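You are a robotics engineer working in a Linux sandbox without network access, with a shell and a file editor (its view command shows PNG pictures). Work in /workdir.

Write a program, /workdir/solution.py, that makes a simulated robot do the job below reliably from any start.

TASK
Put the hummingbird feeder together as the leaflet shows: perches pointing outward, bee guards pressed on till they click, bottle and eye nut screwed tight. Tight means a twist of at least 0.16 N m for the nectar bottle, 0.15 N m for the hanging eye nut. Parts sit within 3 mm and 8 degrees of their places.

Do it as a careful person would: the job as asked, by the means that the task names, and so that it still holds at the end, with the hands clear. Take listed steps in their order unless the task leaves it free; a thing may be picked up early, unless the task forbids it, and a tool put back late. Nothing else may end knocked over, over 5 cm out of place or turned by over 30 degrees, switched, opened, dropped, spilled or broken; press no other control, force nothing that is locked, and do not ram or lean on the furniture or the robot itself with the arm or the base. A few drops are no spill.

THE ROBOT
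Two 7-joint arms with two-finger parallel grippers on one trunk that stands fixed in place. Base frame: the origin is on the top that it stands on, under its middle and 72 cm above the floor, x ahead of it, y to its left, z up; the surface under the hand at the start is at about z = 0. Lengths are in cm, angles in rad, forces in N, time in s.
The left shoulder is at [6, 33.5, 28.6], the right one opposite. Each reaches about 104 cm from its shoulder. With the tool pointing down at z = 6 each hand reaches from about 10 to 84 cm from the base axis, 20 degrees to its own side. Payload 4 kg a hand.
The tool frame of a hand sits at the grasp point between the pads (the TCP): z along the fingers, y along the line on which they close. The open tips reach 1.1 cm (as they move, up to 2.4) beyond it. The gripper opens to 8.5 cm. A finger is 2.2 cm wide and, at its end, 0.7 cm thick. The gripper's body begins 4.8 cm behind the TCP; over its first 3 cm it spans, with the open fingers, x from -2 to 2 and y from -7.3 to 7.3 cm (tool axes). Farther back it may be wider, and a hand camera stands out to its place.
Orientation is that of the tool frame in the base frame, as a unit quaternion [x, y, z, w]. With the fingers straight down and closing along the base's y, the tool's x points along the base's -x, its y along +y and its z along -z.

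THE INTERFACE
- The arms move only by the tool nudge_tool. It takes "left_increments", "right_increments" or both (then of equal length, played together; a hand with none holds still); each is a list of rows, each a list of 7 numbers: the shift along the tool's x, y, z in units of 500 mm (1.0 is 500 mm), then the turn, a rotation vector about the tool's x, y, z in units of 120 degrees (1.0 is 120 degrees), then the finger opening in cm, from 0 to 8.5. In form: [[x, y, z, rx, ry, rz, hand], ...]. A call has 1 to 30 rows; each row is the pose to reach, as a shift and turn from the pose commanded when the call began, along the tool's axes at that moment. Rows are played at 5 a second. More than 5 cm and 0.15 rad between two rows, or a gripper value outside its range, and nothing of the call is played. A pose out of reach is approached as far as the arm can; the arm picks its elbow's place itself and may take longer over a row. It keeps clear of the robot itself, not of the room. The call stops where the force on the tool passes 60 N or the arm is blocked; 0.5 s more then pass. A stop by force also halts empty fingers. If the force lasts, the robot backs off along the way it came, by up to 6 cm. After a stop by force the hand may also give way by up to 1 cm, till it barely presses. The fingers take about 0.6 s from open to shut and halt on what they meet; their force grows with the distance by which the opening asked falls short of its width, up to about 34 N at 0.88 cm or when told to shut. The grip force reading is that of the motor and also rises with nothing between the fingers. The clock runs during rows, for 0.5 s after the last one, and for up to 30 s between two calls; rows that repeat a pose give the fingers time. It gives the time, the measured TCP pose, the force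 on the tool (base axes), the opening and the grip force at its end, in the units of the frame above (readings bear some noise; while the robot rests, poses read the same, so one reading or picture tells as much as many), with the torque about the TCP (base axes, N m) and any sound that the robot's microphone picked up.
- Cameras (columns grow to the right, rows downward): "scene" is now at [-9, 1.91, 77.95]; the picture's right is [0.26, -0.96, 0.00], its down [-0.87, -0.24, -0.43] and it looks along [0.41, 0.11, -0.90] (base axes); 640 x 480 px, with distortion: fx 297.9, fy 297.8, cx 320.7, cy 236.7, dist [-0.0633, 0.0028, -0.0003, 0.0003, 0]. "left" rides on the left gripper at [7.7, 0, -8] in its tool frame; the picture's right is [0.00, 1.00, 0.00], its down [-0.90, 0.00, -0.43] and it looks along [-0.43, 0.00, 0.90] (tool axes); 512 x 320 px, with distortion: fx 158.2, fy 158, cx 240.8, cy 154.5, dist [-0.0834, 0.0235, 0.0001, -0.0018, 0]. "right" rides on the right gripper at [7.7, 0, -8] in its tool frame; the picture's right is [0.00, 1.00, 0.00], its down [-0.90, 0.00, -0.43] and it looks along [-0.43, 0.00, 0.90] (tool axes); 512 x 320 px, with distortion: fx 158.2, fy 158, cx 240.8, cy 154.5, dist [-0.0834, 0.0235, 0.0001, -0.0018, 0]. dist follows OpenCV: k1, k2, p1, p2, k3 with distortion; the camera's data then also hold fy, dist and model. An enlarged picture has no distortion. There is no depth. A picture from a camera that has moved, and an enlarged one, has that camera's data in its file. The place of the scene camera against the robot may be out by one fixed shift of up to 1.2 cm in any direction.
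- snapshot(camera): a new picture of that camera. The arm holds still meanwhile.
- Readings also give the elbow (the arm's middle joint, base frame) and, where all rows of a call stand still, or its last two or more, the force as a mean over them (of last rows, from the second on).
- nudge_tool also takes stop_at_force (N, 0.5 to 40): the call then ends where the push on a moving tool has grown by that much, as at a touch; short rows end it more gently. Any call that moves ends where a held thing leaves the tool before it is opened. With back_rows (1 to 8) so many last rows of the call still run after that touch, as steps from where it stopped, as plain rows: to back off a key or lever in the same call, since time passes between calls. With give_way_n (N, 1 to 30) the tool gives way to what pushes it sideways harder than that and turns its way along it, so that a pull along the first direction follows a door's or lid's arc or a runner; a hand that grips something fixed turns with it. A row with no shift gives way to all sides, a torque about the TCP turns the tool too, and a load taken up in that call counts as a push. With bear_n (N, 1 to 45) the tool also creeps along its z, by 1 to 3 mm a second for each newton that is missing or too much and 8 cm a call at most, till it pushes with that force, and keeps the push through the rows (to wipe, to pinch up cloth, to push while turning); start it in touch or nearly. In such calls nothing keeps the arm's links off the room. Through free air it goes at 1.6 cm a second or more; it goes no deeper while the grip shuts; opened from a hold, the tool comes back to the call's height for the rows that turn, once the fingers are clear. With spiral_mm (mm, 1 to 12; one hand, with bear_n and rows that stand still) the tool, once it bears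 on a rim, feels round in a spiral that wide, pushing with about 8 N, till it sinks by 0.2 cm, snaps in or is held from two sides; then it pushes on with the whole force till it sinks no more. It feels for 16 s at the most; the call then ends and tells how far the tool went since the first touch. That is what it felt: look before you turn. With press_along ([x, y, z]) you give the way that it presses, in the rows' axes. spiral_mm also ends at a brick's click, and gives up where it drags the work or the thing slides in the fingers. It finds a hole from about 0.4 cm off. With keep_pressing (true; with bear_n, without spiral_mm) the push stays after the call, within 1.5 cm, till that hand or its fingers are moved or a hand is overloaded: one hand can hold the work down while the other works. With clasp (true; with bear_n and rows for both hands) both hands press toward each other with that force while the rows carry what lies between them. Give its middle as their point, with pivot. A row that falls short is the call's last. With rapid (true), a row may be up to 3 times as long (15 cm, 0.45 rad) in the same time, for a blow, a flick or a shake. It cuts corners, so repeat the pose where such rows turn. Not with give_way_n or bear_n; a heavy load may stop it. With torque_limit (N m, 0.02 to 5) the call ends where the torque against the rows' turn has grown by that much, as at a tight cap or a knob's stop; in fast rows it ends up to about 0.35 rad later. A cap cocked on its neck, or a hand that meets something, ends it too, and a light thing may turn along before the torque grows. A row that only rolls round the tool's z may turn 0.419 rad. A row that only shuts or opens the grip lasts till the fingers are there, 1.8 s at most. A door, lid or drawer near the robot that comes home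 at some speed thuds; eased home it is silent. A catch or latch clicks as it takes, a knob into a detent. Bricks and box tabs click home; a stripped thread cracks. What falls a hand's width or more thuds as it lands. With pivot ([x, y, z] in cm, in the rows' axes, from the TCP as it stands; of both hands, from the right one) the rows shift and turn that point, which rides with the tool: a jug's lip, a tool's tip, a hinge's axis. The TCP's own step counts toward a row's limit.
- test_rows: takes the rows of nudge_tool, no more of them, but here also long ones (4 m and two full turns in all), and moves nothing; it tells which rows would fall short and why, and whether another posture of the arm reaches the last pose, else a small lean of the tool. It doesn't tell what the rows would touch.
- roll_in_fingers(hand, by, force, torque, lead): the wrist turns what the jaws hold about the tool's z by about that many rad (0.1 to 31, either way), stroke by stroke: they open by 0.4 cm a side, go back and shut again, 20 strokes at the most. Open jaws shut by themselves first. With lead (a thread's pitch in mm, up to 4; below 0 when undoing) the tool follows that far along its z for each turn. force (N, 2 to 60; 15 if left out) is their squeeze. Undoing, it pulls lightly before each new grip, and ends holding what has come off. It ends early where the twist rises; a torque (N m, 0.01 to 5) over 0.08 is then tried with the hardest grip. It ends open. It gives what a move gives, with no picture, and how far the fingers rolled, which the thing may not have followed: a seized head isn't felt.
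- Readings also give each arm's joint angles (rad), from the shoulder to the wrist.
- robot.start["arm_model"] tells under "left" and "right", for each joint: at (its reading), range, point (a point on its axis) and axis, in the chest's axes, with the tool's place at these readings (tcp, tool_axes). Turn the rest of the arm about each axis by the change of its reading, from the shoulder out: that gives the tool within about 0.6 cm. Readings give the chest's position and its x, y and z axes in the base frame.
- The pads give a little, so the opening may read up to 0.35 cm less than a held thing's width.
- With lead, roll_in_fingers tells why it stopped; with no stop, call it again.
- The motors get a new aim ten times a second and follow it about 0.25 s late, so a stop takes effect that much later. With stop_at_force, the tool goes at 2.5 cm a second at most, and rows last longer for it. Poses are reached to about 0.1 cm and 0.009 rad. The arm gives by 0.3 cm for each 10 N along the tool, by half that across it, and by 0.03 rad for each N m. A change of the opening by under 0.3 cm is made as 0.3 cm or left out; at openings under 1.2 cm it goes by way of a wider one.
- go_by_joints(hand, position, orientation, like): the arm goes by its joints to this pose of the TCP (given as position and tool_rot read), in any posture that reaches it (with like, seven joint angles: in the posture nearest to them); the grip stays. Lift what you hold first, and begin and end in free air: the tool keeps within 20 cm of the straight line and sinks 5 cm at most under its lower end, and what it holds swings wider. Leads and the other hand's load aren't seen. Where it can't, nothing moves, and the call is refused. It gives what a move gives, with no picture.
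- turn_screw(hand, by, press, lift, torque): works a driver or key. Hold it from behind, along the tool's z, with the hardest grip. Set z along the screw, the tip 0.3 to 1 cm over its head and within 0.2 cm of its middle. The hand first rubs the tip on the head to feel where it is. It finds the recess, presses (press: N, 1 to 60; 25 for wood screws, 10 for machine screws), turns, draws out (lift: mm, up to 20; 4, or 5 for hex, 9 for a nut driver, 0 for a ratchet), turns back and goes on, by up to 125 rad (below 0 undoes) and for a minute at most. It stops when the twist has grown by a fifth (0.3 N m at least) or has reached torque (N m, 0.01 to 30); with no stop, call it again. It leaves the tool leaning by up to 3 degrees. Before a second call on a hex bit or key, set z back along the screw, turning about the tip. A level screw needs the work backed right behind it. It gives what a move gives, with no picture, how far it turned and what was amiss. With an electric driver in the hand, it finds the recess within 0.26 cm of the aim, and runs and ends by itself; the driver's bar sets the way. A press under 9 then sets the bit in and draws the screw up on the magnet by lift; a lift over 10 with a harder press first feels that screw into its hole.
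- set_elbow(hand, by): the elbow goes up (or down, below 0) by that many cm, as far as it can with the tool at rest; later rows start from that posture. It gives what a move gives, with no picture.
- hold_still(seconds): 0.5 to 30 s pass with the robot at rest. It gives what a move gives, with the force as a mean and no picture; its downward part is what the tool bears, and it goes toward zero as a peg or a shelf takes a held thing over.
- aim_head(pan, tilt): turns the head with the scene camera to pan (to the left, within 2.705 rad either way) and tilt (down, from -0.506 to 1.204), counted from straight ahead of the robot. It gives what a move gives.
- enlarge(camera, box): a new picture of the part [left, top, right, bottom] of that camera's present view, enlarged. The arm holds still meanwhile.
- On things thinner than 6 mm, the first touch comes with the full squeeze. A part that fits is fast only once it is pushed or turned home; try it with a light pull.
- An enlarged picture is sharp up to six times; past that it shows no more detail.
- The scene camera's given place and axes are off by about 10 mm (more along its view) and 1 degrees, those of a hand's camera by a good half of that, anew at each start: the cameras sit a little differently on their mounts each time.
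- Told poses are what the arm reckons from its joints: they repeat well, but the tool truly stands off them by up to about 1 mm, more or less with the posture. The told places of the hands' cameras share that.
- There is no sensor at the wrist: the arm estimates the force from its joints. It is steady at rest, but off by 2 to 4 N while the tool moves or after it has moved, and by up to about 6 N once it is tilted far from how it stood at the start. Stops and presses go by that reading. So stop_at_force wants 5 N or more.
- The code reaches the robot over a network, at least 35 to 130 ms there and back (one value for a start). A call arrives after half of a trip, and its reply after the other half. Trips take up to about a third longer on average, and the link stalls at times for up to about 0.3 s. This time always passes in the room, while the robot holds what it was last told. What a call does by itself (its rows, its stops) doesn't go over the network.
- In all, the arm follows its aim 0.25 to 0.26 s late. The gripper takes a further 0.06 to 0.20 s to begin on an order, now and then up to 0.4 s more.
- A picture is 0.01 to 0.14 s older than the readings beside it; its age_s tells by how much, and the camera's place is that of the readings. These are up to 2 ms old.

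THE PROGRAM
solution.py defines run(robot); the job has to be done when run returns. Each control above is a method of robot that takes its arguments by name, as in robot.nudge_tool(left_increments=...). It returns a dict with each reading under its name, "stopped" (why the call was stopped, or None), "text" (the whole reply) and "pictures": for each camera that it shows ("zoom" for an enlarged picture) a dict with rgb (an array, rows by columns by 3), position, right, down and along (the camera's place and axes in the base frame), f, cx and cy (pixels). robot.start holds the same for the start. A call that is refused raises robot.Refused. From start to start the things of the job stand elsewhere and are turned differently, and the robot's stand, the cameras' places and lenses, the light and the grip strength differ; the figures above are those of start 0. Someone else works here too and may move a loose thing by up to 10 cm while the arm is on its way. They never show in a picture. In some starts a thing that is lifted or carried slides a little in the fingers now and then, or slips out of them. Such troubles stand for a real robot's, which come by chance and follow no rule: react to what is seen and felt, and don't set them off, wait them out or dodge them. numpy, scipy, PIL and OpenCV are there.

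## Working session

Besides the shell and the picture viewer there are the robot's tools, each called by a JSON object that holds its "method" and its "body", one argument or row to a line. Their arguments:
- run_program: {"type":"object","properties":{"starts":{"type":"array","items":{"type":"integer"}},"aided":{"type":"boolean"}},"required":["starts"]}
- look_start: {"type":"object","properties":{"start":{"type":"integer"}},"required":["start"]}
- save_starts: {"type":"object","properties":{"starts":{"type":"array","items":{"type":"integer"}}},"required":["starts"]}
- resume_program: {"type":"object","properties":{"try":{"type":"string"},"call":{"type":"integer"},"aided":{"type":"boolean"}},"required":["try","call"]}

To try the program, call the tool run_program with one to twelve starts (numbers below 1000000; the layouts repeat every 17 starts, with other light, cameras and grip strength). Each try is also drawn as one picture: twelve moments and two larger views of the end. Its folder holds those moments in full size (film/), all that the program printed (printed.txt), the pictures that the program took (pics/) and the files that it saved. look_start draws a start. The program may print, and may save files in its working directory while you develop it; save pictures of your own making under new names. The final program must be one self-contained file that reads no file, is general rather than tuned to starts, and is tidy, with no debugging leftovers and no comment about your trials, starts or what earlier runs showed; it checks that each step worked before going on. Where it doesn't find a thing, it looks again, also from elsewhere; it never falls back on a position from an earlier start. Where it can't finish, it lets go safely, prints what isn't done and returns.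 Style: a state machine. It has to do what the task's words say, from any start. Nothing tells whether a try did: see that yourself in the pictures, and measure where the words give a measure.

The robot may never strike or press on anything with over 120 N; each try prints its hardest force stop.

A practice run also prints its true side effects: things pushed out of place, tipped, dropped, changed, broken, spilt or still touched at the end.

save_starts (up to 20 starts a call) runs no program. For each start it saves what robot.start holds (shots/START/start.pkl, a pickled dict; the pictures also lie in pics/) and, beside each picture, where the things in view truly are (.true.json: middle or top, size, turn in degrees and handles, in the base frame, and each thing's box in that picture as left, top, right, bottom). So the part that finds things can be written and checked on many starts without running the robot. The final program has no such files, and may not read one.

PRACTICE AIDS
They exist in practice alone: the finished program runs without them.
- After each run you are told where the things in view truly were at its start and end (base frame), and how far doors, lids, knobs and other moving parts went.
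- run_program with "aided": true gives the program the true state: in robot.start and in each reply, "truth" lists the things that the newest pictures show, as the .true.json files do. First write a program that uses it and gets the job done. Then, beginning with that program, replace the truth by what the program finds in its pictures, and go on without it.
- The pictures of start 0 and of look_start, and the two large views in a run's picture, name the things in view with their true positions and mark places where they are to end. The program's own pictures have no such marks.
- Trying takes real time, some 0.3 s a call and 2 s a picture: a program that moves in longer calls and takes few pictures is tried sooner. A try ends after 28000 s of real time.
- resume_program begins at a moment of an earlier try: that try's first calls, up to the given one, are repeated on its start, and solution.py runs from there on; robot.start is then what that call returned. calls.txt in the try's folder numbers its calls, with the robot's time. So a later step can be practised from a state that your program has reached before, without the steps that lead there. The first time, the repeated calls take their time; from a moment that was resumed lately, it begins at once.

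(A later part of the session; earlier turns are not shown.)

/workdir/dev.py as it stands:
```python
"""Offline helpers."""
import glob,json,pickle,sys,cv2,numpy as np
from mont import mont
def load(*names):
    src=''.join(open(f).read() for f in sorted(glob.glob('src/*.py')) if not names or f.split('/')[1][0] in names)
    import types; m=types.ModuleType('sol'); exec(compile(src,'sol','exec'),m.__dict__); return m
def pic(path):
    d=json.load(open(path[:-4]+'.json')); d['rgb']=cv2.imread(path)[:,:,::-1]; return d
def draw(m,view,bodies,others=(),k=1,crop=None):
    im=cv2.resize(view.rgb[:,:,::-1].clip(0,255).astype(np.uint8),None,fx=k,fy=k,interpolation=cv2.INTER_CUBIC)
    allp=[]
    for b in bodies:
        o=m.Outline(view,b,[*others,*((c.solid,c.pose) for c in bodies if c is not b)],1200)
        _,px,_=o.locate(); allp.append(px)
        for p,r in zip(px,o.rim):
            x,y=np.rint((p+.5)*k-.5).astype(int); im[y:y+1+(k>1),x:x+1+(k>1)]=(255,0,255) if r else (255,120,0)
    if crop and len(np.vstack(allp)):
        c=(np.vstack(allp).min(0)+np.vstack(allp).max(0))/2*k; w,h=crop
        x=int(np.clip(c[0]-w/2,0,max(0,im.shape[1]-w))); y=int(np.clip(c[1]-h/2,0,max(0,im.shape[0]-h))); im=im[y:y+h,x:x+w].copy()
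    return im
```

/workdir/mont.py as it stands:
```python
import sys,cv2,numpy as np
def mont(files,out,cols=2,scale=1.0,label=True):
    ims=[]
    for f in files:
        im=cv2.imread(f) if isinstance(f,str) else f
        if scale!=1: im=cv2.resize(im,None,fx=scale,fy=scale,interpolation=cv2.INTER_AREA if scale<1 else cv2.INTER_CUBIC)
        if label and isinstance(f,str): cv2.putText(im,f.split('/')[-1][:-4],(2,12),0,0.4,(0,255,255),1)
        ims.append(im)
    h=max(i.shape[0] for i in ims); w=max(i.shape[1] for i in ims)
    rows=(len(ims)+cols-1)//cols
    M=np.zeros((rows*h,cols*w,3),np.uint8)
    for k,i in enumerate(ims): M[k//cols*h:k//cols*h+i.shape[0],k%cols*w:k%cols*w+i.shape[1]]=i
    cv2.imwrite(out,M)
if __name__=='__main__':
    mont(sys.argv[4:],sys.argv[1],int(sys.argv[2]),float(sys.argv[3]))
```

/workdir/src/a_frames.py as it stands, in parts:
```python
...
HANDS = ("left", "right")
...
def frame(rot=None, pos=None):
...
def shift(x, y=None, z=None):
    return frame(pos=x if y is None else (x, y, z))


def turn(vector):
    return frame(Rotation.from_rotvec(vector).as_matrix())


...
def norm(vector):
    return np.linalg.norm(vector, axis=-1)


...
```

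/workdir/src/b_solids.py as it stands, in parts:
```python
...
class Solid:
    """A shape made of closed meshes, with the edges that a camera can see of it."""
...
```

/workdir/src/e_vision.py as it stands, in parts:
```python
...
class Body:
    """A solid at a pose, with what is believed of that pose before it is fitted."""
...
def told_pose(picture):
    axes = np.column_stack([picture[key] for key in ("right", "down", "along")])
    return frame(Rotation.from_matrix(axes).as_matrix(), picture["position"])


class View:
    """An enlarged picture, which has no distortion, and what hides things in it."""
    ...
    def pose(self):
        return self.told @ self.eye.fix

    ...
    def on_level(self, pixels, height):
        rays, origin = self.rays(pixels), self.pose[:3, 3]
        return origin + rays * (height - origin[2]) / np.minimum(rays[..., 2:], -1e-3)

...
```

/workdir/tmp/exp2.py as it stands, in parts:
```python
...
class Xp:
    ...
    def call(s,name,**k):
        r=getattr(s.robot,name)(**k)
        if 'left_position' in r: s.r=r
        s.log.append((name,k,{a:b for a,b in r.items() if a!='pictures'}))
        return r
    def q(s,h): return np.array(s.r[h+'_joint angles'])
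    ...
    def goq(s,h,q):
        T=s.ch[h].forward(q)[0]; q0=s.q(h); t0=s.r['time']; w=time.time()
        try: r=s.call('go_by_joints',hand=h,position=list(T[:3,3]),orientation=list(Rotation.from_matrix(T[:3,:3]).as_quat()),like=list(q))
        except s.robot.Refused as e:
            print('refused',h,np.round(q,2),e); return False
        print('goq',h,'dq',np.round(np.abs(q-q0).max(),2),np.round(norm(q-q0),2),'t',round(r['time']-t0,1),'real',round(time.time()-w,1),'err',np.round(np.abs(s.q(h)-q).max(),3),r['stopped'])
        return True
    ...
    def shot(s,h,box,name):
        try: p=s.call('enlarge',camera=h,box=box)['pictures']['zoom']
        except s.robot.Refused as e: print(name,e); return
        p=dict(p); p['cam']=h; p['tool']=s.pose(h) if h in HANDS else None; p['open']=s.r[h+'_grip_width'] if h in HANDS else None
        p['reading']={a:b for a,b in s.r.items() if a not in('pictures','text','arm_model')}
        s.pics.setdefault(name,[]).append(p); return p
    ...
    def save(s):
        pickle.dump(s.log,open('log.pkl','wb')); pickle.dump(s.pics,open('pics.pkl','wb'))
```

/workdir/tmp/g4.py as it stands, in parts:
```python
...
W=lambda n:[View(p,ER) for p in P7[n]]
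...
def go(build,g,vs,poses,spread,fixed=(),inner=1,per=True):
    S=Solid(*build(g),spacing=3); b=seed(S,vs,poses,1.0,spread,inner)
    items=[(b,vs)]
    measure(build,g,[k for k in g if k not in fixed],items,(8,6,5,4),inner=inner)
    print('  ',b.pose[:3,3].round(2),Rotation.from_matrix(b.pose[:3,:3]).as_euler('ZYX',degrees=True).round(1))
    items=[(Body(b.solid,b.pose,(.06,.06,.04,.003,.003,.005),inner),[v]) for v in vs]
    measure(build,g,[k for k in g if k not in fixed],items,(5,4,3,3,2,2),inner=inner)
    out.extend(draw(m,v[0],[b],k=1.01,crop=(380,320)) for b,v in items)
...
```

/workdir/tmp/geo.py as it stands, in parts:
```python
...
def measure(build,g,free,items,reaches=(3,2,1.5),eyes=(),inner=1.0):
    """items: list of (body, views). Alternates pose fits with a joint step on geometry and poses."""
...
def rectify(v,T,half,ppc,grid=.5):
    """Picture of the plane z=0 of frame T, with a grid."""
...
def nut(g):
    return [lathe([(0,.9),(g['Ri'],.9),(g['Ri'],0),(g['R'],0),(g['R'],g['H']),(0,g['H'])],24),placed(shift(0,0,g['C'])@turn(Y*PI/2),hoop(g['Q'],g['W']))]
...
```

View /workdir/tmp/a.png

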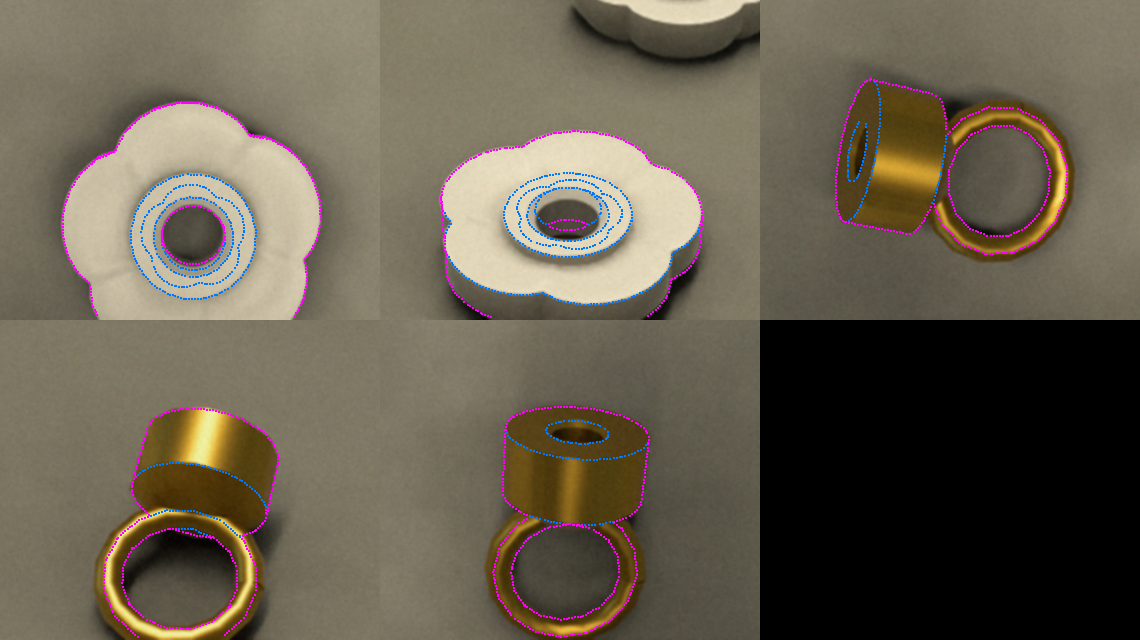

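```bash
cd /workdir; cat > tmp/g6.py <<'E'
exec(open('tmp/g4.py').read().split("go(flower")[0])
vs=W('nut')
T=shift(36.97,-2.44,1.52)@frame(Rotation.from_euler('ZYZ',[-83.9,109.2,-4.6],degrees=True).as_matrix())
g=dict(Ri=.45,R=1.19,H=1.15,C=2.6,Q=1.2,W=.24)
b=Body(Solid(*nut(g)),T)
measure(nut,g,list(g),[(b,vs)],(2,2,1.5,1.5)); print(b.pose[:3,3].round(2),Rotation.from_matrix(b.pose[:3,:3]).as_euler('ZYZ',degrees=True).round(1))
ES=Eye('scene'); v=View(pic('runs/003_start0/pics/013_zoom.png'),ES)
A=v.on_level(np.array([349,84.]),2.8); B=v.on_level(np.array([326,430.]),2.8); print(A,B,norm(A-B), v.pose[:3,3])
T=shift(B)@turn(Z*np.arctan2(*(A-B)[1::-1]))
im=rectify(v,T@shift(7,0,0),9,50,1.0)[250:650]
v2=View(pic('runs/003_start0/pics/012_zoom.png'),ES)
cv2.imwrite('tmp/a.png',im)
for n,p,h in [('stand base corners',[(393,210),(532,241),(518,352),(374,322)],1.2),('ring',[(413,269),(514,269),(437,269),(491,269)],3)]:
    Q=v2.on_level(np.array(p,float),h); print(n,Q.round(2).tolist(),norm(Q-np.roll(Q,1,0)).round(2))
E
python tmp/g6.py; python - <<'E'
import json
d=json.load(open('/workdir/shots/0/pics/000_right.true.json')) 
print(json.dumps(d)[:1500])
import glob,collections
S=collections.defaultdict(list)
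for f in glob.glob('/workdir/shots/*/pics/*.true.json'):
    d=json.load(open(f))
    for t in (d['things'] if isinstance(d,dict) else d):
        S[t['name']].append(t)
for k,v in S.items(): print(k,len(v),v[0])
E
```

```text
{'Ri': '0.513', 'R': '1.188', 'H': '1.114', 'C': '2.600', 'Q': '1.203', 'W': '0.233'} [0.77]
[36.98 -2.43  1.52] [-84.4 109.   -0.6]
[ 16.75406949 -22.15803159   2.8       ] [  0.4111179  -22.74379876   2.8       ] 16.35344581067599 [-9.    1.91 77.95]
stand base corners [[38.0, -11.96, 1.2], [38.07, -19.01, 1.2], [31.7, -19.01, 1.2], [31.46, -11.95, 1.2]] [6.54 7.05 6.37 7.07]
ring [[33.87, -13.05, 3.0], [35.17, -17.84, 3.0], [34.18, -14.19, 3.0], [34.87, -16.75, 3.0]] [3.83 4.96 3.78 2.65]
{"time_s": 0.0, "things": [{"name": "feeder basin", "centre": [28.5, 16.4, 2.0], "size": [16.5, 17.3, 4.0], "yaw": -90.0, "tilt": 0, "foot_top_z": [0.0, 4.1], "box": [399, -77, 587, 62]}, {"name": "basin cover", "centre": [40.5, 36.0, 0.7], "size": [14.4, 14.4, 1.4], "yaw": 55.0, "tilt": 0, "foot_top_z": [0.0, 1.4], "box": [456, 18, 589, 109]}, {"name": "feeder flower", "centre": [22.9, -20.4, 0.5], "size": [3.2, 3.3, 0.9], "yaw": 104.0, "tilt": 0, "foot_top_z": [0.0, 0.9], "box": [252, -28, 272, -17]}, {"name": "feeder perch", "centre": [27.3, 65.2, 0.7], "size": [4.4, 3.6, 2.5], "yaw": -171.0, "tilt": 23, "foot_top_z": [-1.3, 2.6]}, {"name": "feeder flower", "centre": [28.4, -3.7, 0.5], "size": [3.2, 3.3, 0.9], "yaw": 117.0, "tilt": 0, "foot_top_z": [0.0, 0.9], "box": [334, -4, 356, 21]}, {"name": "feeder perch", "centre": [25.6, 31.6, 1.2], "size": [4.4, 3.6, 2.5], "yaw": 154.0, "tilt": 4, "foot_top_z": [-0.2, 2.6], "box": [568, -56, 618, -24]}, {"name": "feeder flower", "centre": [27.9, 2.9, 0.5], "size": [3.2, 3.3, 0.9], "yaw": -122.0, "tilt": 0, "foot_top_z":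 [0.0, 0.9], "box": [368, -7, 390, 20]}, {"name": "feeder perch", "centre": [40.7, 50.5, 0.7], "size": [4.4, 3.6, 2.5], "yaw": -23.0, "tilt": 23, "foot_top_z": [-1.3, 2.6]}, {"name": "feeder flower", "centre": [18.6, -12.7, 0.5], "size": [3.2, 3.3, 0.9], "yaw": -122.0, "tilt": 0, "foot_top_z": [0.0, 0.9]}, {"name": "feeder perch", "centre": [31.9, 40.6, 0.7], "size": [4.4, 3.6, 2.5], "yaw": -117.0, "tilt": 23, "foot
feeder basin 51 {'name': 'feeder basin', 'centre': [53.3, 3.3, 2.0], 'size': [16.5, 17.3, 4.0], 'yaw': 175.0, 'tilt': 0, 'foot_top_z': [0.0, 4.1], 'box': [308, 176, 360, 219]}
basin cover 51 {'name': 'basin cover', 'centre': [78.6, 1.6, 0.7], 'size': [14.4, 14.4, 1.4], 'yaw': 88.0, 'tilt': 0, 'foot_top_z': [0.0, 1.4], 'box': [325, 134, 363, 161]}
feeder flower 249 {'name': 'feeder flower', 'centre': [35.7, 9.7, 0.5], 'size': [3.2, 3.3, 0.9], 'yaw': -117.0, 'tilt': 0, 'foot_top_z': [0.0, 0.9], 'box': [303, 237, 315, 248]}
feeder perch 243 {'name': 'feeder perch', 'centre': [80.7, 26.3, 0.7], 'size': [4.4, 3.6, 2.5], 'yaw': 111.0, 'tilt': 23, 'foot_top_z': [-1.3, 2.6], 'box': [274, 133, 286, 144]}
ant moat 51 {'name': 'ant moat', 'centre': [14.3, 23.0, 1.1], 'size': [5.2, 5.2, 2.2], 'yaw': 8.0, 'tilt': 0, 'foot_top_z': [0.0, 2.2], 'box': [241, 296, 261, 316]}
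bee guard 171 {'name': 'bee guard', 'centre': [67.0, 1.9, 0.8], 'size': [1.7, 1.7, 1.6], 'yaw': -145.0, 'tilt': 0, 'foot_top_z': [0.0, 1.6]}
```

View /workdir/tmp/a.png

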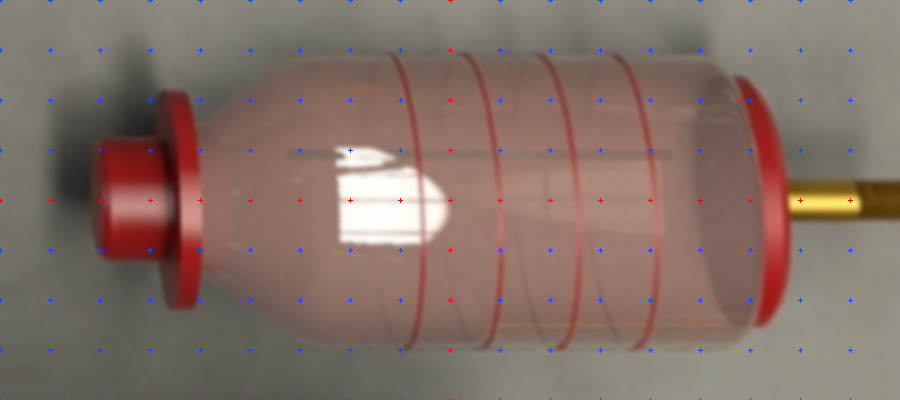

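```bash
cd /workdir; cat shots/0/pics/000_scene.json; ls shots/0/pics; cat > tmp/top.py <<'E'
import sys; sys.path.insert(0,'.')
from dev import *
def top(p,ppc=2.4,xr=(-45,135),yr=(-100,100),z=0):
    xs=np.arange(xr[1],xr[0],-1/ppc); ys=np.arange(yr[1],yr[0],-1/ppc)
    P=np.stack([*np.meshgrid(xs,ys,indexing='ij'),np.full((len(xs),len(ys)),z)],-1)
    L=(P-p['position'])@np.array([p['right'],p['down'],p['along']]).T
    u=L[...,:2]/np.maximum(L[...,2:],1e-3); r2=(u**2).sum(-1,keepdims=True); k=p.get('dist',[0,0]); u=np.where(r2<3,u*(1+k[0]*r2+k[1]*r2*r2),99)
    px=(u*p['f']+[p['cx'],p['cy']]).astype(np.float32)
    return cv2.remap(np.ascontiguousarray(p['rgb'][:,:,::-1]),px,None,cv2.INTER_LINEAR)
if __name__=='__main__':
    out=[]
    for s in range(17):
        im=top(pic(f'shots/{s}/pics/000_scene.png'),1.6); cv2.putText(im,str(s),(4,20),0,.7,(0,255,255),2); out.append(im)
    mont(out,'tmp/a.png',6)
E
python tmp/top.py
```

```text
{"position": [-9.0, 1.91, 77.95], "right": [0.2629, -0.9648, 0.0], "down": [-0.8728, -0.2378, -0.4263], "along": [0.4113, 0.1121, -0.9046], "f": 297.9, "cx": 320.7, "cy": 236.7, "fy": 297.8, "dist": [-0.0633, 0.0028, -0.0003, 0.0003, 0], "model": "radial", "age_s": 0.039}000_left.json
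000_left.png
000_left.true.json
000_right.json
000_right.png
000_right.true.json
000_scene.json
000_scene.png
000_scene.true.json
```

View /workdir/tmp/a.png

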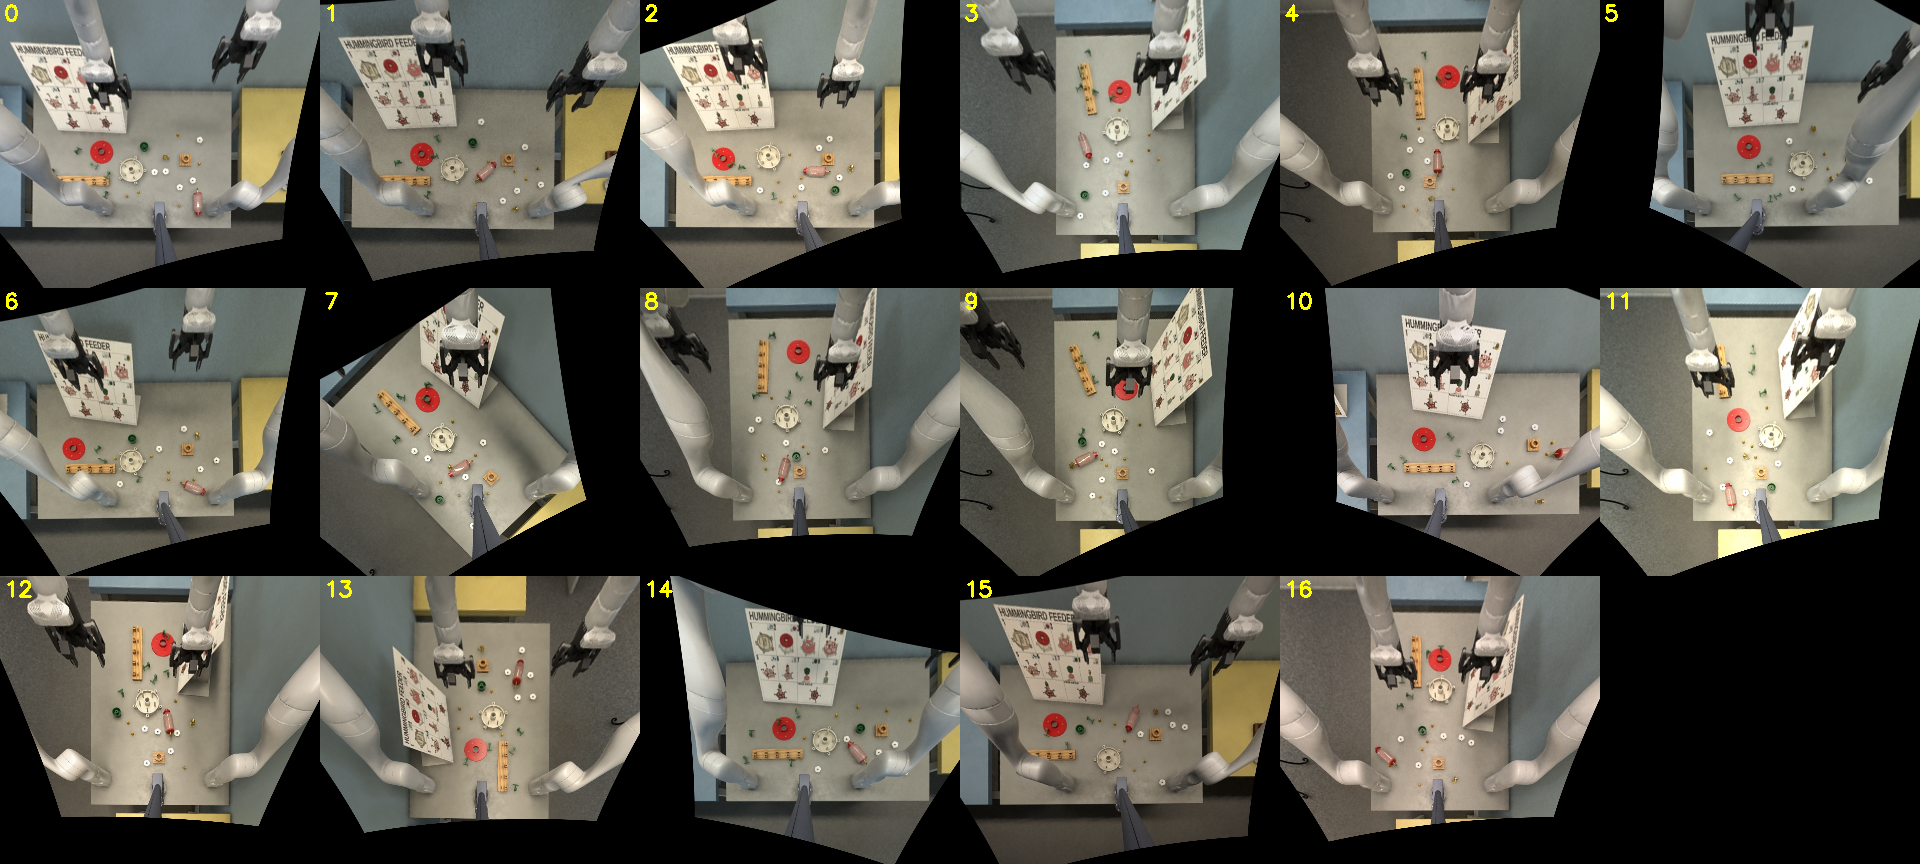

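```bash
cd /workdir; cat > tmp/run_survey.py <<'E'
import io,contextlib
def run(robot):
    with open('out.txt','w') as f, contextlib.redirect_stdout(f): run2(robot)
def run2(robot):
    x=Xp(robot)
    for h in HANDS: x.goq(h,np.array([0,-0.1,0,1.0,0,1.5,x.q(h)[6]]))
    pan,tilt=robot.start['head pan, tilt']
    x.call('aim_head',pan=pan,tilt=1.15)
    for j in range(3):
        for i in range(3):
            x.shot('scene',[i*208,j*156,i*208+224,j*156+168],'tiles')
    x.save()
E
cat src/a_frames.py src/d_kin.py tmp/exp2.py tmp/run_survey.py > solution.py
```

```text
(no output)
```

{"method": "run_program", "body": {
  "starts": [17,18,19,20,21,22,23,24,25]
}}

```text
start 17: the program ran to its end; ended at 9 s after 12 calls; force stops 0; side effects: none; picture: runs/008_start17/film.png
truly, at the start (base frame, cm): feeder basin middle [28.5, 16.4, 2.0], turned -90.0 degrees; basin cover middle [40.5, 36.0, 0.7], turned 55.0 degrees; feeder flower middle [22.9, -20.4, 0.5], turned 104.0 degrees; feeder perch middle [27.3, 65.2, 0.7], turned -171.0 degrees; feeder flower middle [28.4, -3.7, 0.5], turned 117.0 degrees; feeder perch middle [25.6, 31.6, 1.2], turned 154.0 degrees; feeder flower middle [27.9, 2.9, 0.5], turned -122.0 degrees; feeder perch middle [40.7, 50.5, 0.7], turned -23.0 degrees; feeder flower middle [18.6, -12.7, 0.5], turned -122.0 degrees; feeder perch middle [31.9, 40.6, 0.7], turned -117.0 degrees; feeder flower middle [48.1, -24.6, 0.5], turned 75.0 degrees; feeder perch middle [14.0, 32.9, 0.7], turned 151.0 degrees; ant moat middle [43.2, 9.5, 1.1], turned 62.0 degrees; bee guard middle [13.0, 20.1, 0.8], turned -147.0 degrees; bee guard middle [7.2, -12.5, 0.8], turned 1.0 degrees; bee guard middle [15.5, 12.9, 0.8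], turned 177.0 degrees
truly, at the end (base frame, cm): feeder basin middle [28.5, 16.4, 2.0], turned -90.0 degrees; basin cover middle [40.5, 36.0, 0.7], turned 55.0 degrees; feeder flower middle [22.9, -20.4, 0.5], turned 104.0 degrees; feeder perch middle [27.3, 65.2, 0.7], turned -171.0 degrees; feeder flower middle [28.4, -3.7, 0.5], turned 117.0 degrees; feeder perch middle [25.6, 31.6, 1.2], turned 154.0 degrees; feeder flower middle [27.9, 2.9, 0.5], turned -122.0 degrees; feeder perch middle [40.7, 50.5, 0.7], turned -23.0 degrees; feeder flower middle [18.6, -12.7, 0.5], turned -122.0 degrees; feeder perch middle [31.9, 40.6, 0.7], turned -117.0 degrees; feeder flower middle [48.1, -24.6, 0.5], turned 75.0 degrees; feeder perch middle [14.0, 32.9, 0.7], turned 151.0 degrees; ant moat middle [43.2, 9.5, 1.1], turned 62.0 degrees; bee guard middle [13.0, 20.1, 0.8], turned -147.0 degrees; bee guard middle [7.2, -12.5, 0.8], turned 1.0 degrees; bee guard middle [15.5, 12.9, 0.8], turned 177.0 degrees

start 18: the program ran to its end; ended at 8 s after 12 calls; force stops 0; side effects: none; picture: runs/008_start18/film.png
truly, at the start (base frame, cm): feeder basin middle [29.0, 16.6, 2.0], turned -89.0 degrees; basin cover middle [38.5, 36.4, 0.7], turned 161.0 degrees; feeder flower middle [20.8, -36.3, 0.5], turned -106.0 degrees; feeder perch middle [32.9, 50.7, 0.7], turned 99.0 degrees; feeder flower middle [10.9, -13.3, 0.5], turned -49.0 degrees; feeder perch middle [14.2, 32.2, 0.7], turned 147.0 degrees; feeder flower middle [58.3, 0.6, 0.5], turned 148.0 degrees; feeder perch middle [47.9, 27.0, 0.7], turned 21.0 degrees; feeder flower middle [43.4, -26.2, 0.5], turned -180.0 degrees; feeder perch middle [36.9, 28.7, 0.9], turned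 -69.0 degrees; feeder flower middle [17.1, -21.7, 0.5], turned -30.0 degrees; feeder perch middle [29.3, 37.4, 0.7], turned 77.0 degrees; ant moat middle [45.1, 5.5, 1.1], turned 88.0 degrees; bee guard middle [8.3, 3.7, 0.8], turned 172.0 degrees; bee guard middle [34.4, -4.0, 0.8], turned 62.0 degrees; bee guard middle [28.7, -20.3, 0.8], turned -73.0 degrees
truly, at the end (base frame, cm): feeder basin middle [29.0, 16.6, 2.0], turned -89.0 degrees; basin cover middle [38.5, 36.4, 0.7], turned 161.0 degrees; feeder flower middle [20.8, -36.3, 0.5], turned -106.0 degrees; feeder perch middle [32.9, 50.7, 0.7], turned 99.0 degrees; feeder flower middle [10.9, -13.3, 0.5], turned -49.0 degrees; feeder perch middle [14.2, 32.2, 0.7], turned 147.0 degrees; feeder flower middle [58.3, 0.6, 0.5], turned 148.0 degrees; feeder perch middle [47.9, 27.0, 0.7], turned 21.0 degrees; feeder flower middle [43.4, -26.2, 0.5], turned -180.0 degrees; feeder perch middle [36.9, 28.7, 0.9], turned -69.0 degrees; feeder flower middle [17.1, -21.7, 0.5], turned -30.0 degrees; feeder perch middle [29.3, 37.4, 0.7], turned 77.0 degrees; ant moat middle [45.1, 5.5, 1.1], turned 88.0 degrees; bee guard middle [8.3, 3.7, 0.8], turned 172.0 degrees; bee guard middle [34.4, -4.0, 0.8], turned 62.0 degrees; bee guard middle [28.7, -20.3, 0.8], turned -73.0 degrees

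start 19: the program ran to its end; ended at 8 s after 12 calls; force stops 0; side effects: none; picture: runs/008_start19/film.png
truly, at the start (base frame, cm): feeder basin middle [36.6, 19.7, 2.0], turned -82.0 degrees; basin cover middle [36.2, 49.1, 0.7], turned 73.0 degrees; feeder flower middle [16.6, 25.8, 0.5], turned -23.0 degrees; feeder perch middle [39.9, 54.1, 0.8], turned -142.0 degrees; feeder flower middle [42.7, -10.3, 0.5], turned 84.0 degrees; feeder perch middle [13.1, 17.6, 0.7], turned -169.0 degrees; feeder flower middle [18.1, 0.4, 0.5], turned 148.0 degrees; feeder perch middle [32.1, 44.0, 1.1], turned -46.0 degrees; feeder flower middle [48.4, -16.8, 0.5], turned 31.0 degrees; feeder perch middle [30.5, 37.2, 0.7], turned 79.0 degrees; feeder flower middle [24.2, -22.9, 0.5], turned 149.0 degrees; feeder perch middle [19.7, 67.5, 0.7], turned 8.0 degrees; ant moat middle [16.2, -20.1, 1.1], turned 7.0 degrees; bee guard middle [12.9, 4.8, 0.8], turned 82.0 degrees; bee guard middle [24.2, 0.4, 0.8], turned 9.0 degrees; bee guard middle [38.8, 7.7, 0.8], turned 37.0 degrees
truly, at the end (base frame, cm): feeder basin middle [36.6, 19.7, 2.0], turned -82.0 degrees; basin cover middle [36.2, 49.1, 0.7], turned 73.0 degrees; feeder flower middle [16.6, 25.8, 0.5], turned -23.0 degrees; feeder perch middle [39.9, 54.1, 0.8], turned -142.0 degrees; feeder flower middle [42.7, -10.3, 0.5], turned 84.0 degrees; feeder perch middle [13.1, 17.6, 0.7], turned -169.0 degrees; feeder flower middle [18.1, 0.4, 0.5], turned 148.0 degrees; feeder perch middle [32.1, 44.0, 1.1], turned -46.0 degrees; feeder flower middle [48.4, -16.8, 0.5], turned 31.0 degrees; feeder perch middle [30.5, 37.2, 0.7], turned 79.0 degrees; feeder flower middle [24.2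, -22.9, 0.5], turned 149.0 degrees; feeder perch middle [19.7, 67.5, 0.7], turned 8.0 degrees; ant moat middle [16.2, -20.1, 1.1], turned 7.0 degrees; bee guard middle [12.9, 4.8, 0.8], turned 82.0 degrees; bee guard middle [24.2, 0.4, 0.8], turned 9.0 degrees; bee guard middle [38.8, 7.7, 0.8], turned 37.0 degrees

start 20: the program ran to its end; ended at 8 s after 12 calls; force stops 0; side effects: none; picture: runs/008_start20/film.png
truly, at the start (base frame, cm): feeder basin middle [53.3, 3.3, 2.0], turned 175.0 degrees; basin cover middle [78.6, 1.6, 0.7], turned 88.0 degrees; feeder flower middle [35.7, 9.7, 0.5], turned -117.0 degrees; feeder perch middle [80.7, 26.3, 0.7], turned 111.0 degrees; feeder flower middle [15.8, 10.6, 0.5], turned 60.0 degrees; feeder perch middle [77.2, 17.0, 1.3], turned -34.0 degrees; feeder flower middle [1.7, 25.8, 0.5], turned -179.0 degrees; feeder perch middle [102.4, 20.8, 0.7], turned 38.0 degrees; feeder flower middle [33.0, 22.3, 0.5], turned 29.0 degrees; feeder perch middle [74.0, 6.3, 0.8], turned -40.0 degrees; feeder flower middle [39.0, 1.8, 0.5], turned 95.0 degrees; feeder perch middle [89.0, 25.2, 1.8], turned 23.0 degrees; ant moat middle [14.3, 23.0, 1.1], turned 8.0 degrees; bee guard middle [67.0, 1.9, 0.8], turned -145.0 degrees; bee guard middle [35.6, -5.6, 0.8], turned -140.0 degrees; bee guard middle [51.6, -16.4, 0.8], turned -119.0 degrees
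truly, at the end (base frame, cm): feeder basin middle [53.3, 3.3, 2.0], turned 175.0 degrees; basin cover middle [78.6, 1.6, 0.7], turned 88.0 degrees; feeder flower middle [35.7, 9.7, 0.5], turned -117.0 degrees; feeder perch middle [80.7, 26.3, 0.7], turned 111.0 degrees; feeder flower middle [15.8, 10.6, 0.5], turned 60.0 degrees; feeder perch middle [77.2, 17.0, 1.3], turned -34.0 degrees; feeder flower middle [1.7, 25.8, 0.5], turned -179.0 degrees; feeder perch middle [102.4, 20.8, 0.7], turned 38.0 degrees; feeder flower middle [33.0, 22.3, 0.5], turned 29.0 degrees; feeder perch middle [74.0, 6.3, 0.8], turned -40.0 degrees; feeder flower middle [39.0, 1.8, 0.5], turned 95.0 degrees; feeder perch middle [89.0, 25.2, 1.8], turned 23.0 degrees; ant moat middle [14.3, 23.0, 1.1], turned 8.0 degrees; bee guard middle [67.0, 1.9, 0.8], turned -145.0 degrees; bee guard middle [35.6, -5.6, 0.8], turned -140.0 degrees; bee guard middle [51.6, -16.4, 0.8], turned -119.0 degrees

start 21: the program ran to its end; ended at 7 s after 12 calls; force stops 0; side effects: none; picture: runs/008_start21/film.png
truly, at the start (base frame, cm): feeder basin middle [53.3, -5.6, 2.0], turned 11.0 degrees; basin cover middle [85.9, -6.9, 0.7], turned 85.0 degrees; feeder flower middle [40.8, 17.4, 0.5], turned 4.0 degrees; feeder perch middle [80.9, 16.8, 1.1], turned 15.0 degrees; feeder flower middle [46.8, 10.5, 0.5], turned -44.0 degrees; feeder perch middle [83.7, -1.0, 0.8], turned -112.0 degrees; feeder flower middle [24.7, 29.6, 0.5], turned 171.0 degrees; feeder perch middle [48.9, 21.0, 0.7], turned 66.0 degrees; feeder flower middle [33.9, 6.7, 0.5], turned 3.0 degrees; feeder perch middle [83.3, 20.9, 0.7], turned -19.0 degrees; feeder flower middle [17.0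, 22.5, 0.5], turned -117.0 degrees; feeder perch middle [99.2, 7.5, 0.7], turned 12.0 degrees; ant moat middle [26.0, 19.5, 1.1], turned 17.0 degrees; bee guard middle [16.5, -9.0, 0.8], turned -145.0 degrees; bee guard middle [3.7, 13.6, 0.8], turned -48.0 degrees; bee guard middle [54.1, 11.8, 0.8], turned 98.0 degrees
truly, at the end (base frame, cm): feeder basin middle [53.3, -5.6, 2.0], turned 11.0 degrees; basin cover middle [85.9, -6.9, 0.7], turned 85.0 degrees; feeder flower middle [40.8, 17.4, 0.5], turned 4.0 degrees; feeder perch middle [80.9, 16.8, 1.1], turned 15.0 degrees; feeder flower middle [46.8, 10.5, 0.5], turned -44.0 degrees; feeder perch middle [83.7, -1.0, 0.8], turned -112.0 degrees; feeder flower middle [24.7, 29.6, 0.5], turned 171.0 degrees; feeder perch middle [48.9, 21.0, 0.7], turned 66.0 degrees; feeder flower middle [33.9, 6.7, 0.5], turned 3.0 degrees; feeder perch middle [83.3, 20.9, 0.7], turned -19.0 degrees; feeder flower middle [17.0, 22.5, 0.5], turned -117.0 degrees; feeder perch middle [99.2, 7.5, 0.7], turned 12.0 degrees; ant moat middle [26.0, 19.5, 1.1], turned 17.0 degrees; bee guard middle [16.5, -9.0, 0.8], turned -145.0 degrees; bee guard middle [3.7, 13.6, 0.8], turned -48.0 degrees; bee guard middle [54.1, 11.8, 0.8], turned 98.0 degrees

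start 22: the program ran to its end; ended at 7 s after 12 calls; force stops 0; side effects: none; picture: runs/008_start22/film.png
truly, at the start (base frame, cm): feeder basin middle [29.8, -26.9, 2.0], turned -100.0 degrees; basin cover middle [41.6, 5.3, 0.7], turned -96.0 degrees; feeder perch middle [10.3, -7.4, 0.7], turned 178.0 degrees; feeder flower middle [44.3, -19.1, 0.5], turned -35.0 degrees; feeder perch middle [32.9, -7.5, 0.7], turned 159.0 degrees; feeder flower middle [16.0, -20.7, 0.5], turned 6.0 degrees; feeder perch middle [29.8, -1.4, 0.7], turned -53.0 degrees; feeder flower middle [20.3, -66.3, 0.5], turned 39.0 degrees; feeder perch middle [12.0, -12.1, 0.7], turned 117.0 degrees; feeder flower middle [22.2, -54.0, 0.5], turned -44.0 degrees; feeder perch middle [11.5, 12.9, 0.7], turned -143.0 degrees; ant moat middle [37.4, -69.3, 1.1], turned -91.0 degrees; bee guard middle [27.7, -42.2, 0.8], turned -112.0 degrees; bee guard middle [36.5, -40.1, 0.8], turned -114.0 degrees; bee guard middle [22.3, -44.0, 0.8], turned -144.0 degrees; bee guard middle [24.1, -48.1, 0.8], turned -111.0 degrees
truly, at the end (base frame, cm): feeder basin middle [29.8, -26.9, 2.0], turned -100.0 degrees; basin cover middle [41.6, 5.3, 0.7], turned -96.0 degrees; feeder perch middle [10.3, -7.4, 0.7], turned 178.0 degrees; feeder flower middle [44.3, -19.1, 0.5], turned -35.0 degrees; feeder perch middle [32.9, -7.5, 0.7], turned 159.0 degrees; feeder flower middle [16.0, -20.7, 0.5], turned 6.0 degrees; feeder perch middle [29.8, -1.4, 0.7], turned -53.0 degrees; feeder flower middle [20.3, -66.3, 0.5], turned 39.0 degrees; feeder perch middle [12.0, -12.1, 0.7], turned 117.0 degrees; feeder flower middle [22.2, -54.0, 0.5], turned -44.0 degrees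; feeder perch middle [11.5, 12.9, 0.7], turned -143.0 degrees; ant moat middle [37.4, -69.3, 1.1], turned -91.0 degrees; bee guard middle [27.7, -42.2, 0.8], turned -112.0 degrees; bee guard middle [36.5, -40.1, 0.8], turned -114.0 degrees; bee guard middle [22.3, -44.0, 0.8], turned -144.0 degrees; bee guard middle [24.1, -48.1, 0.8], turned -111.0 degrees

start 23: the program ran to its end; ended at 9 s after 12 calls; force stops 0; side effects: none; picture: runs/008_start23/film.png
truly, at the start (base frame, cm): feeder basin middle [28.4, 18.5, 2.0], turned -91.0 degrees; basin cover middle [37.7, 55.6, 0.7], turned 90.0 degrees; feeder flower middle [23.2, -24.0, 0.5], turned -67.0 degrees; feeder perch middle [29.3, 37.4, 1.1], turned 71.0 degrees; feeder flower middle [14.5, 26.5, 0.5], turned -160.0 degrees; feeder perch middle [17.3, 14.9, 0.7], turned -23.0 degrees; feeder flower middle [36.3, 1.7, 0.5], turned -164.0 degrees; feeder perch middle [13.4, 62.7, 0.7], turned 129.0 degrees; feeder flower middle [28.4, -34.0, 0.5], turned 162.0 degrees; feeder perch middle [36.9, 40.0, 0.7], turned 123.0 degrees; feeder flower middle [48.8, -14.2, 0.5], turned -73.0 degrees; feeder perch middle [21.2, 51.0, 1.6], turned -40.0 degrees; ant moat middle [42.4, 18.4, 1.1], turned -145.0 degrees; bee guard middle [30.9, 29.5, 0.8], turned 167.0 degrees; bee guard middle [31.8, 6.7, 0.8], turned 170.0 degrees; bee guard middle [16.6, -19.7, 0.8], turned -48.0 degrees
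truly, at the end (base frame, cm): feeder basin middle [28.4, 18.5, 2.0], turned -91.0 degrees; basin cover middle [37.7, 55.6, 0.7], turned 90.0 degrees; feeder flower middle [23.2, -24.0, 0.5], turned -67.0 degrees; feeder perch middle [29.3, 37.4, 1.1], turned 71.0 degrees; feeder flower middle [14.5, 26.5, 0.5], turned -160.0 degrees; feeder perch middle [17.3, 14.9, 0.7], turned -23.0 degrees; feeder flower middle [36.3, 1.7, 0.5], turned -164.0 degrees; feeder flower middle [28.4, -34.0, 0.5], turned 162.0 degrees; feeder perch middle [36.9, 40.0, 0.7], turned 123.0 degrees; feeder flower middle [48.8, -14.2, 0.5], turned -73.0 degrees; feeder perch middle [21.2, 51.0, 1.6], turned -40.0 degrees; ant moat middle [42.4, 18.4, 1.1], turned -145.0 degrees; bee guard middle [30.9, 29.5, 0.8], turned 167.0 degrees; bee guard middle [31.8, 6.7, 0.8], turned 170.0 degrees; bee guard middle [16.6, -19.7, 0.8], turned -48.0 degrees; bee guard middle [21.8, -3.9, 0.8], turned -163.0 degrees

start 24: the program ran to its end; ended at 8 s after 12 calls; force stops 0; side effects: none; picture: runs/008_start24/film.png
truly, at the start (base frame, cm): feeder basin middle [34.9, 21.5, 2.0], turned 143.0 degrees; basin cover middle [59.1, 30.3, 0.7], turned 78.0 degrees; feeder flower middle [28.6, 37.4, 0.5], turned -81.0 degrees; feeder perch middle [52.8, 60.0, 0.7], turned -157.0 degrees; feeder flower middle [14.1, 7.1, 0.5], turned -19.0 degrees; feeder perch middle [35.2, 48.2, 0.7], turned 125.0 degrees; feeder flower middle [34.3, -3.1, 0.5], turned -173.0 degrees; feeder perch middle [59.7, 45.8, 0.7], turned -93.0 degrees; feeder flower middle [24.5, 29.6, 0.5], turned -54.0 degrees; feeder perch middle [66.7, 30.0, 0.9], turned -36.0 degrees; feeder flower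 middle [-15.2, 2.0, 0.5], turned -111.0 degrees; feeder perch middle [57.3, 30.9, 1.5], turned 47.0 degrees; ant moat middle [0.0, 22.2, 1.1], turned 179.0 degrees; bee guard middle [10.5, 22.0, 0.8], turned -137.0 degrees; bee guard middle [46.4, 15.3, 0.8], turned 166.0 degrees; bee guard middle [2.8, 10.8, 0.8], turned 28.0 degrees
truly, at the end (base frame, cm): feeder basin middle [34.9, 21.5, 2.0], turned 143.0 degrees; basin cover middle [59.1, 30.3, 0.7], turned 78.0 degrees; feeder flower middle [28.6, 37.4, 0.5], turned -81.0 degrees; feeder perch middle [52.8, 60.0, 0.7], turned -157.0 degrees; feeder flower middle [14.1, 7.1, 0.5], turned -19.0 degrees; feeder perch middle [35.2, 48.2, 0.7], turned 125.0 degrees; feeder flower middle [34.3, -3.1, 0.5], turned -173.0 degrees; feeder perch middle [59.7, 45.8, 0.7], turned -93.0 degrees; feeder flower middle [24.5, 29.6, 0.5], turned -54.0 degrees; feeder perch middle [66.7, 30.0, 0.9], turned -36.0 degrees; feeder flower middle [-15.2, 2.0, 0.5], turned -111.0 degrees; feeder perch middle [57.3, 30.9, 1.5], turned 47.0 degrees; ant moat middle [0.0, 22.2, 1.1], turned 179.0 degrees; bee guard middle [10.5, 22.0, 0.8], turned -137.0 degrees; bee guard middle [46.4, 15.3, 0.8], turned 166.0 degrees; bee guard middle [2.8, 10.8, 0.8], turned 28.0 degrees

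start 25: the program ran to its end; ended at 11 s after 12 calls; force stops 0; side effects: none; picture: runs/008_start25/film.png
truly, at the start (base frame, cm): feeder basin middle [51.4, 6.5, 2.0], turned 180.0 degrees; basin cover middle [92.9, -1.4, 0.7], turned 5.0 degrees; feeder flower middle [37.1, 7.4, 0.5], turned 39.0 degrees; feeder perch middle [66.3, 4.9, 0.7], turned 150.0 degrees; feeder flower middle [51.6, 24.0, 0.5], turned 61.0 degrees; feeder perch middle [66.1, 25.4, 0.7], turned -51.0 degrees; feeder flower middle [45.5, 28.2, 0.5], turned -93.0 degrees; feeder perch middle [61.3, -7.0, 0.7], turned 59.0 degrees; feeder flower middle [32.0, -16.6, 0.5], turned -118.0 degrees; feeder perch middle [77.3, -1.2, 0.7], turned -122.0 degrees; feeder flower middle [13.1, 12.5, 0.5], turned 156.0 degrees; feeder perch middle [102.2, 14.3, 0.7], turned 76.0 degrees; ant moat middle [28.3, 1.2, 1.1], turned -45.0 degrees; bee guard middle [64.9, 15.6, 0.8], turned 104.0 degrees; bee guard middle [30.5, -6.1, 0.8], turned 23.0 degrees; bee guard middle [34.7, -3.0, 0.8], turned -55.0 degrees
truly, at the end (base frame, cm): feeder basin middle [51.4, 6.5, 2.0], turned 180.0 degrees; basin cover middle [92.9, -1.4, 0.7], turned 5.0 degrees; feeder flower middle [37.1, 7.4, 0.5], turned 39.0 degrees; feeder perch middle [66.3, 4.9, 0.7], turned 150.0 degrees; feeder flower middle [51.6, 24.0, 0.5], turned 61.0 degrees; feeder perch middle [66.1, 25.4, 0.7], turned -51.0 degrees; feeder flower middle [45.5, 28.2, 0.5], turned -93.0 degrees; feeder perch middle [61.3, -7.0, 0.7], turned 59.0 degrees; feeder flower middle [32.0, -16.6, 0.5], turned -118.0 degrees; feeder perch middle [77.3, -1.2, 0.7], turned -122.0 degrees; feeder flower middle [13.1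, 12.5, 0.5], turned 156.0 degrees; feeder perch middle [102.2, 14.3, 0.7], turned 76.0 degrees; ant moat middle [28.3, 1.2, 1.1], turned -45.0 degrees; bee guard middle [64.9, 15.6, 0.8], turned 104.0 degrees; bee guard middle [30.5, -6.1, 0.8], turned 23.0 degrees; bee guard middle [34.7, -3.0, 0.8], turned -55.0 degrees
```

```bash
cd /workdir; cat > tmp/mos.py <<'E'
import sys; sys.path.insert(0,'.')
from dev import *
m=load('a','b','e'); globals().update({k:v for k,v in m.__dict__.items() if not k.startswith('__')})
def K(p): return np.array([[p['f'],0,p['cx']],[0,p['f'],p['cy']],[0,0,1]])
def stitch(tiles,size=(1920,1440)):
    mid=tiles[4]; out=dict(mid,cx=size[0]/2,cy=size[1]/2); rgb=np.zeros((size[1],size[0],3),np.uint8)
    for p in tiles:
        H=K(p)@told_pose(p)[:3,:3].T@told_pose(out)[:3,:3]@np.linalg.inv(K(out))
        cv2.warpPerspective(np.ascontiguousarray(p['rgb']),H,size,rgb,cv2.INTER_LINEAR|cv2.WARP_INVERSE_MAP,cv2.BORDER_TRANSPARENT)
    out['rgb']=rgb; return out
def tiles(s): return pickle.load(open(glob.glob(f'runs/008_start{s}/pics.pkl')[0],'rb'))['tiles']
if __name__=='__main__':
    T=tiles(24); print([(round(p['f']),round(p['cx']),round(p['cy']),np.round(p['along'],2)) for p in T])
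    cv2.imwrite('tmp/a.png',stitch(T)['rgb'][:,:,::-1])
E
python tmp/mos.py
```

```text
[(928, 886, 654, array([ 0.32,  0.25, -0.91])), (999, 322, 668, array([ 0.32,  0.25, -0.91])), (933, -244, 655, array([ 0.32,  0.25, -0.91])), (966, 896, 230, array([ 0.32,  0.25, -0.91])), (1037, 322, 230, array([ 0.32,  0.25, -0.91])), (969, -253, 230, array([ 0.32,  0.25, -0.91])), (923, 884, -191, array([ 0.32,  0.25, -0.91])), (994, 322, -205, array([ 0.32,  0.25, -0.91])), (926, -241, -192, array([ 0.32,  0.25, -0.91]))]
```

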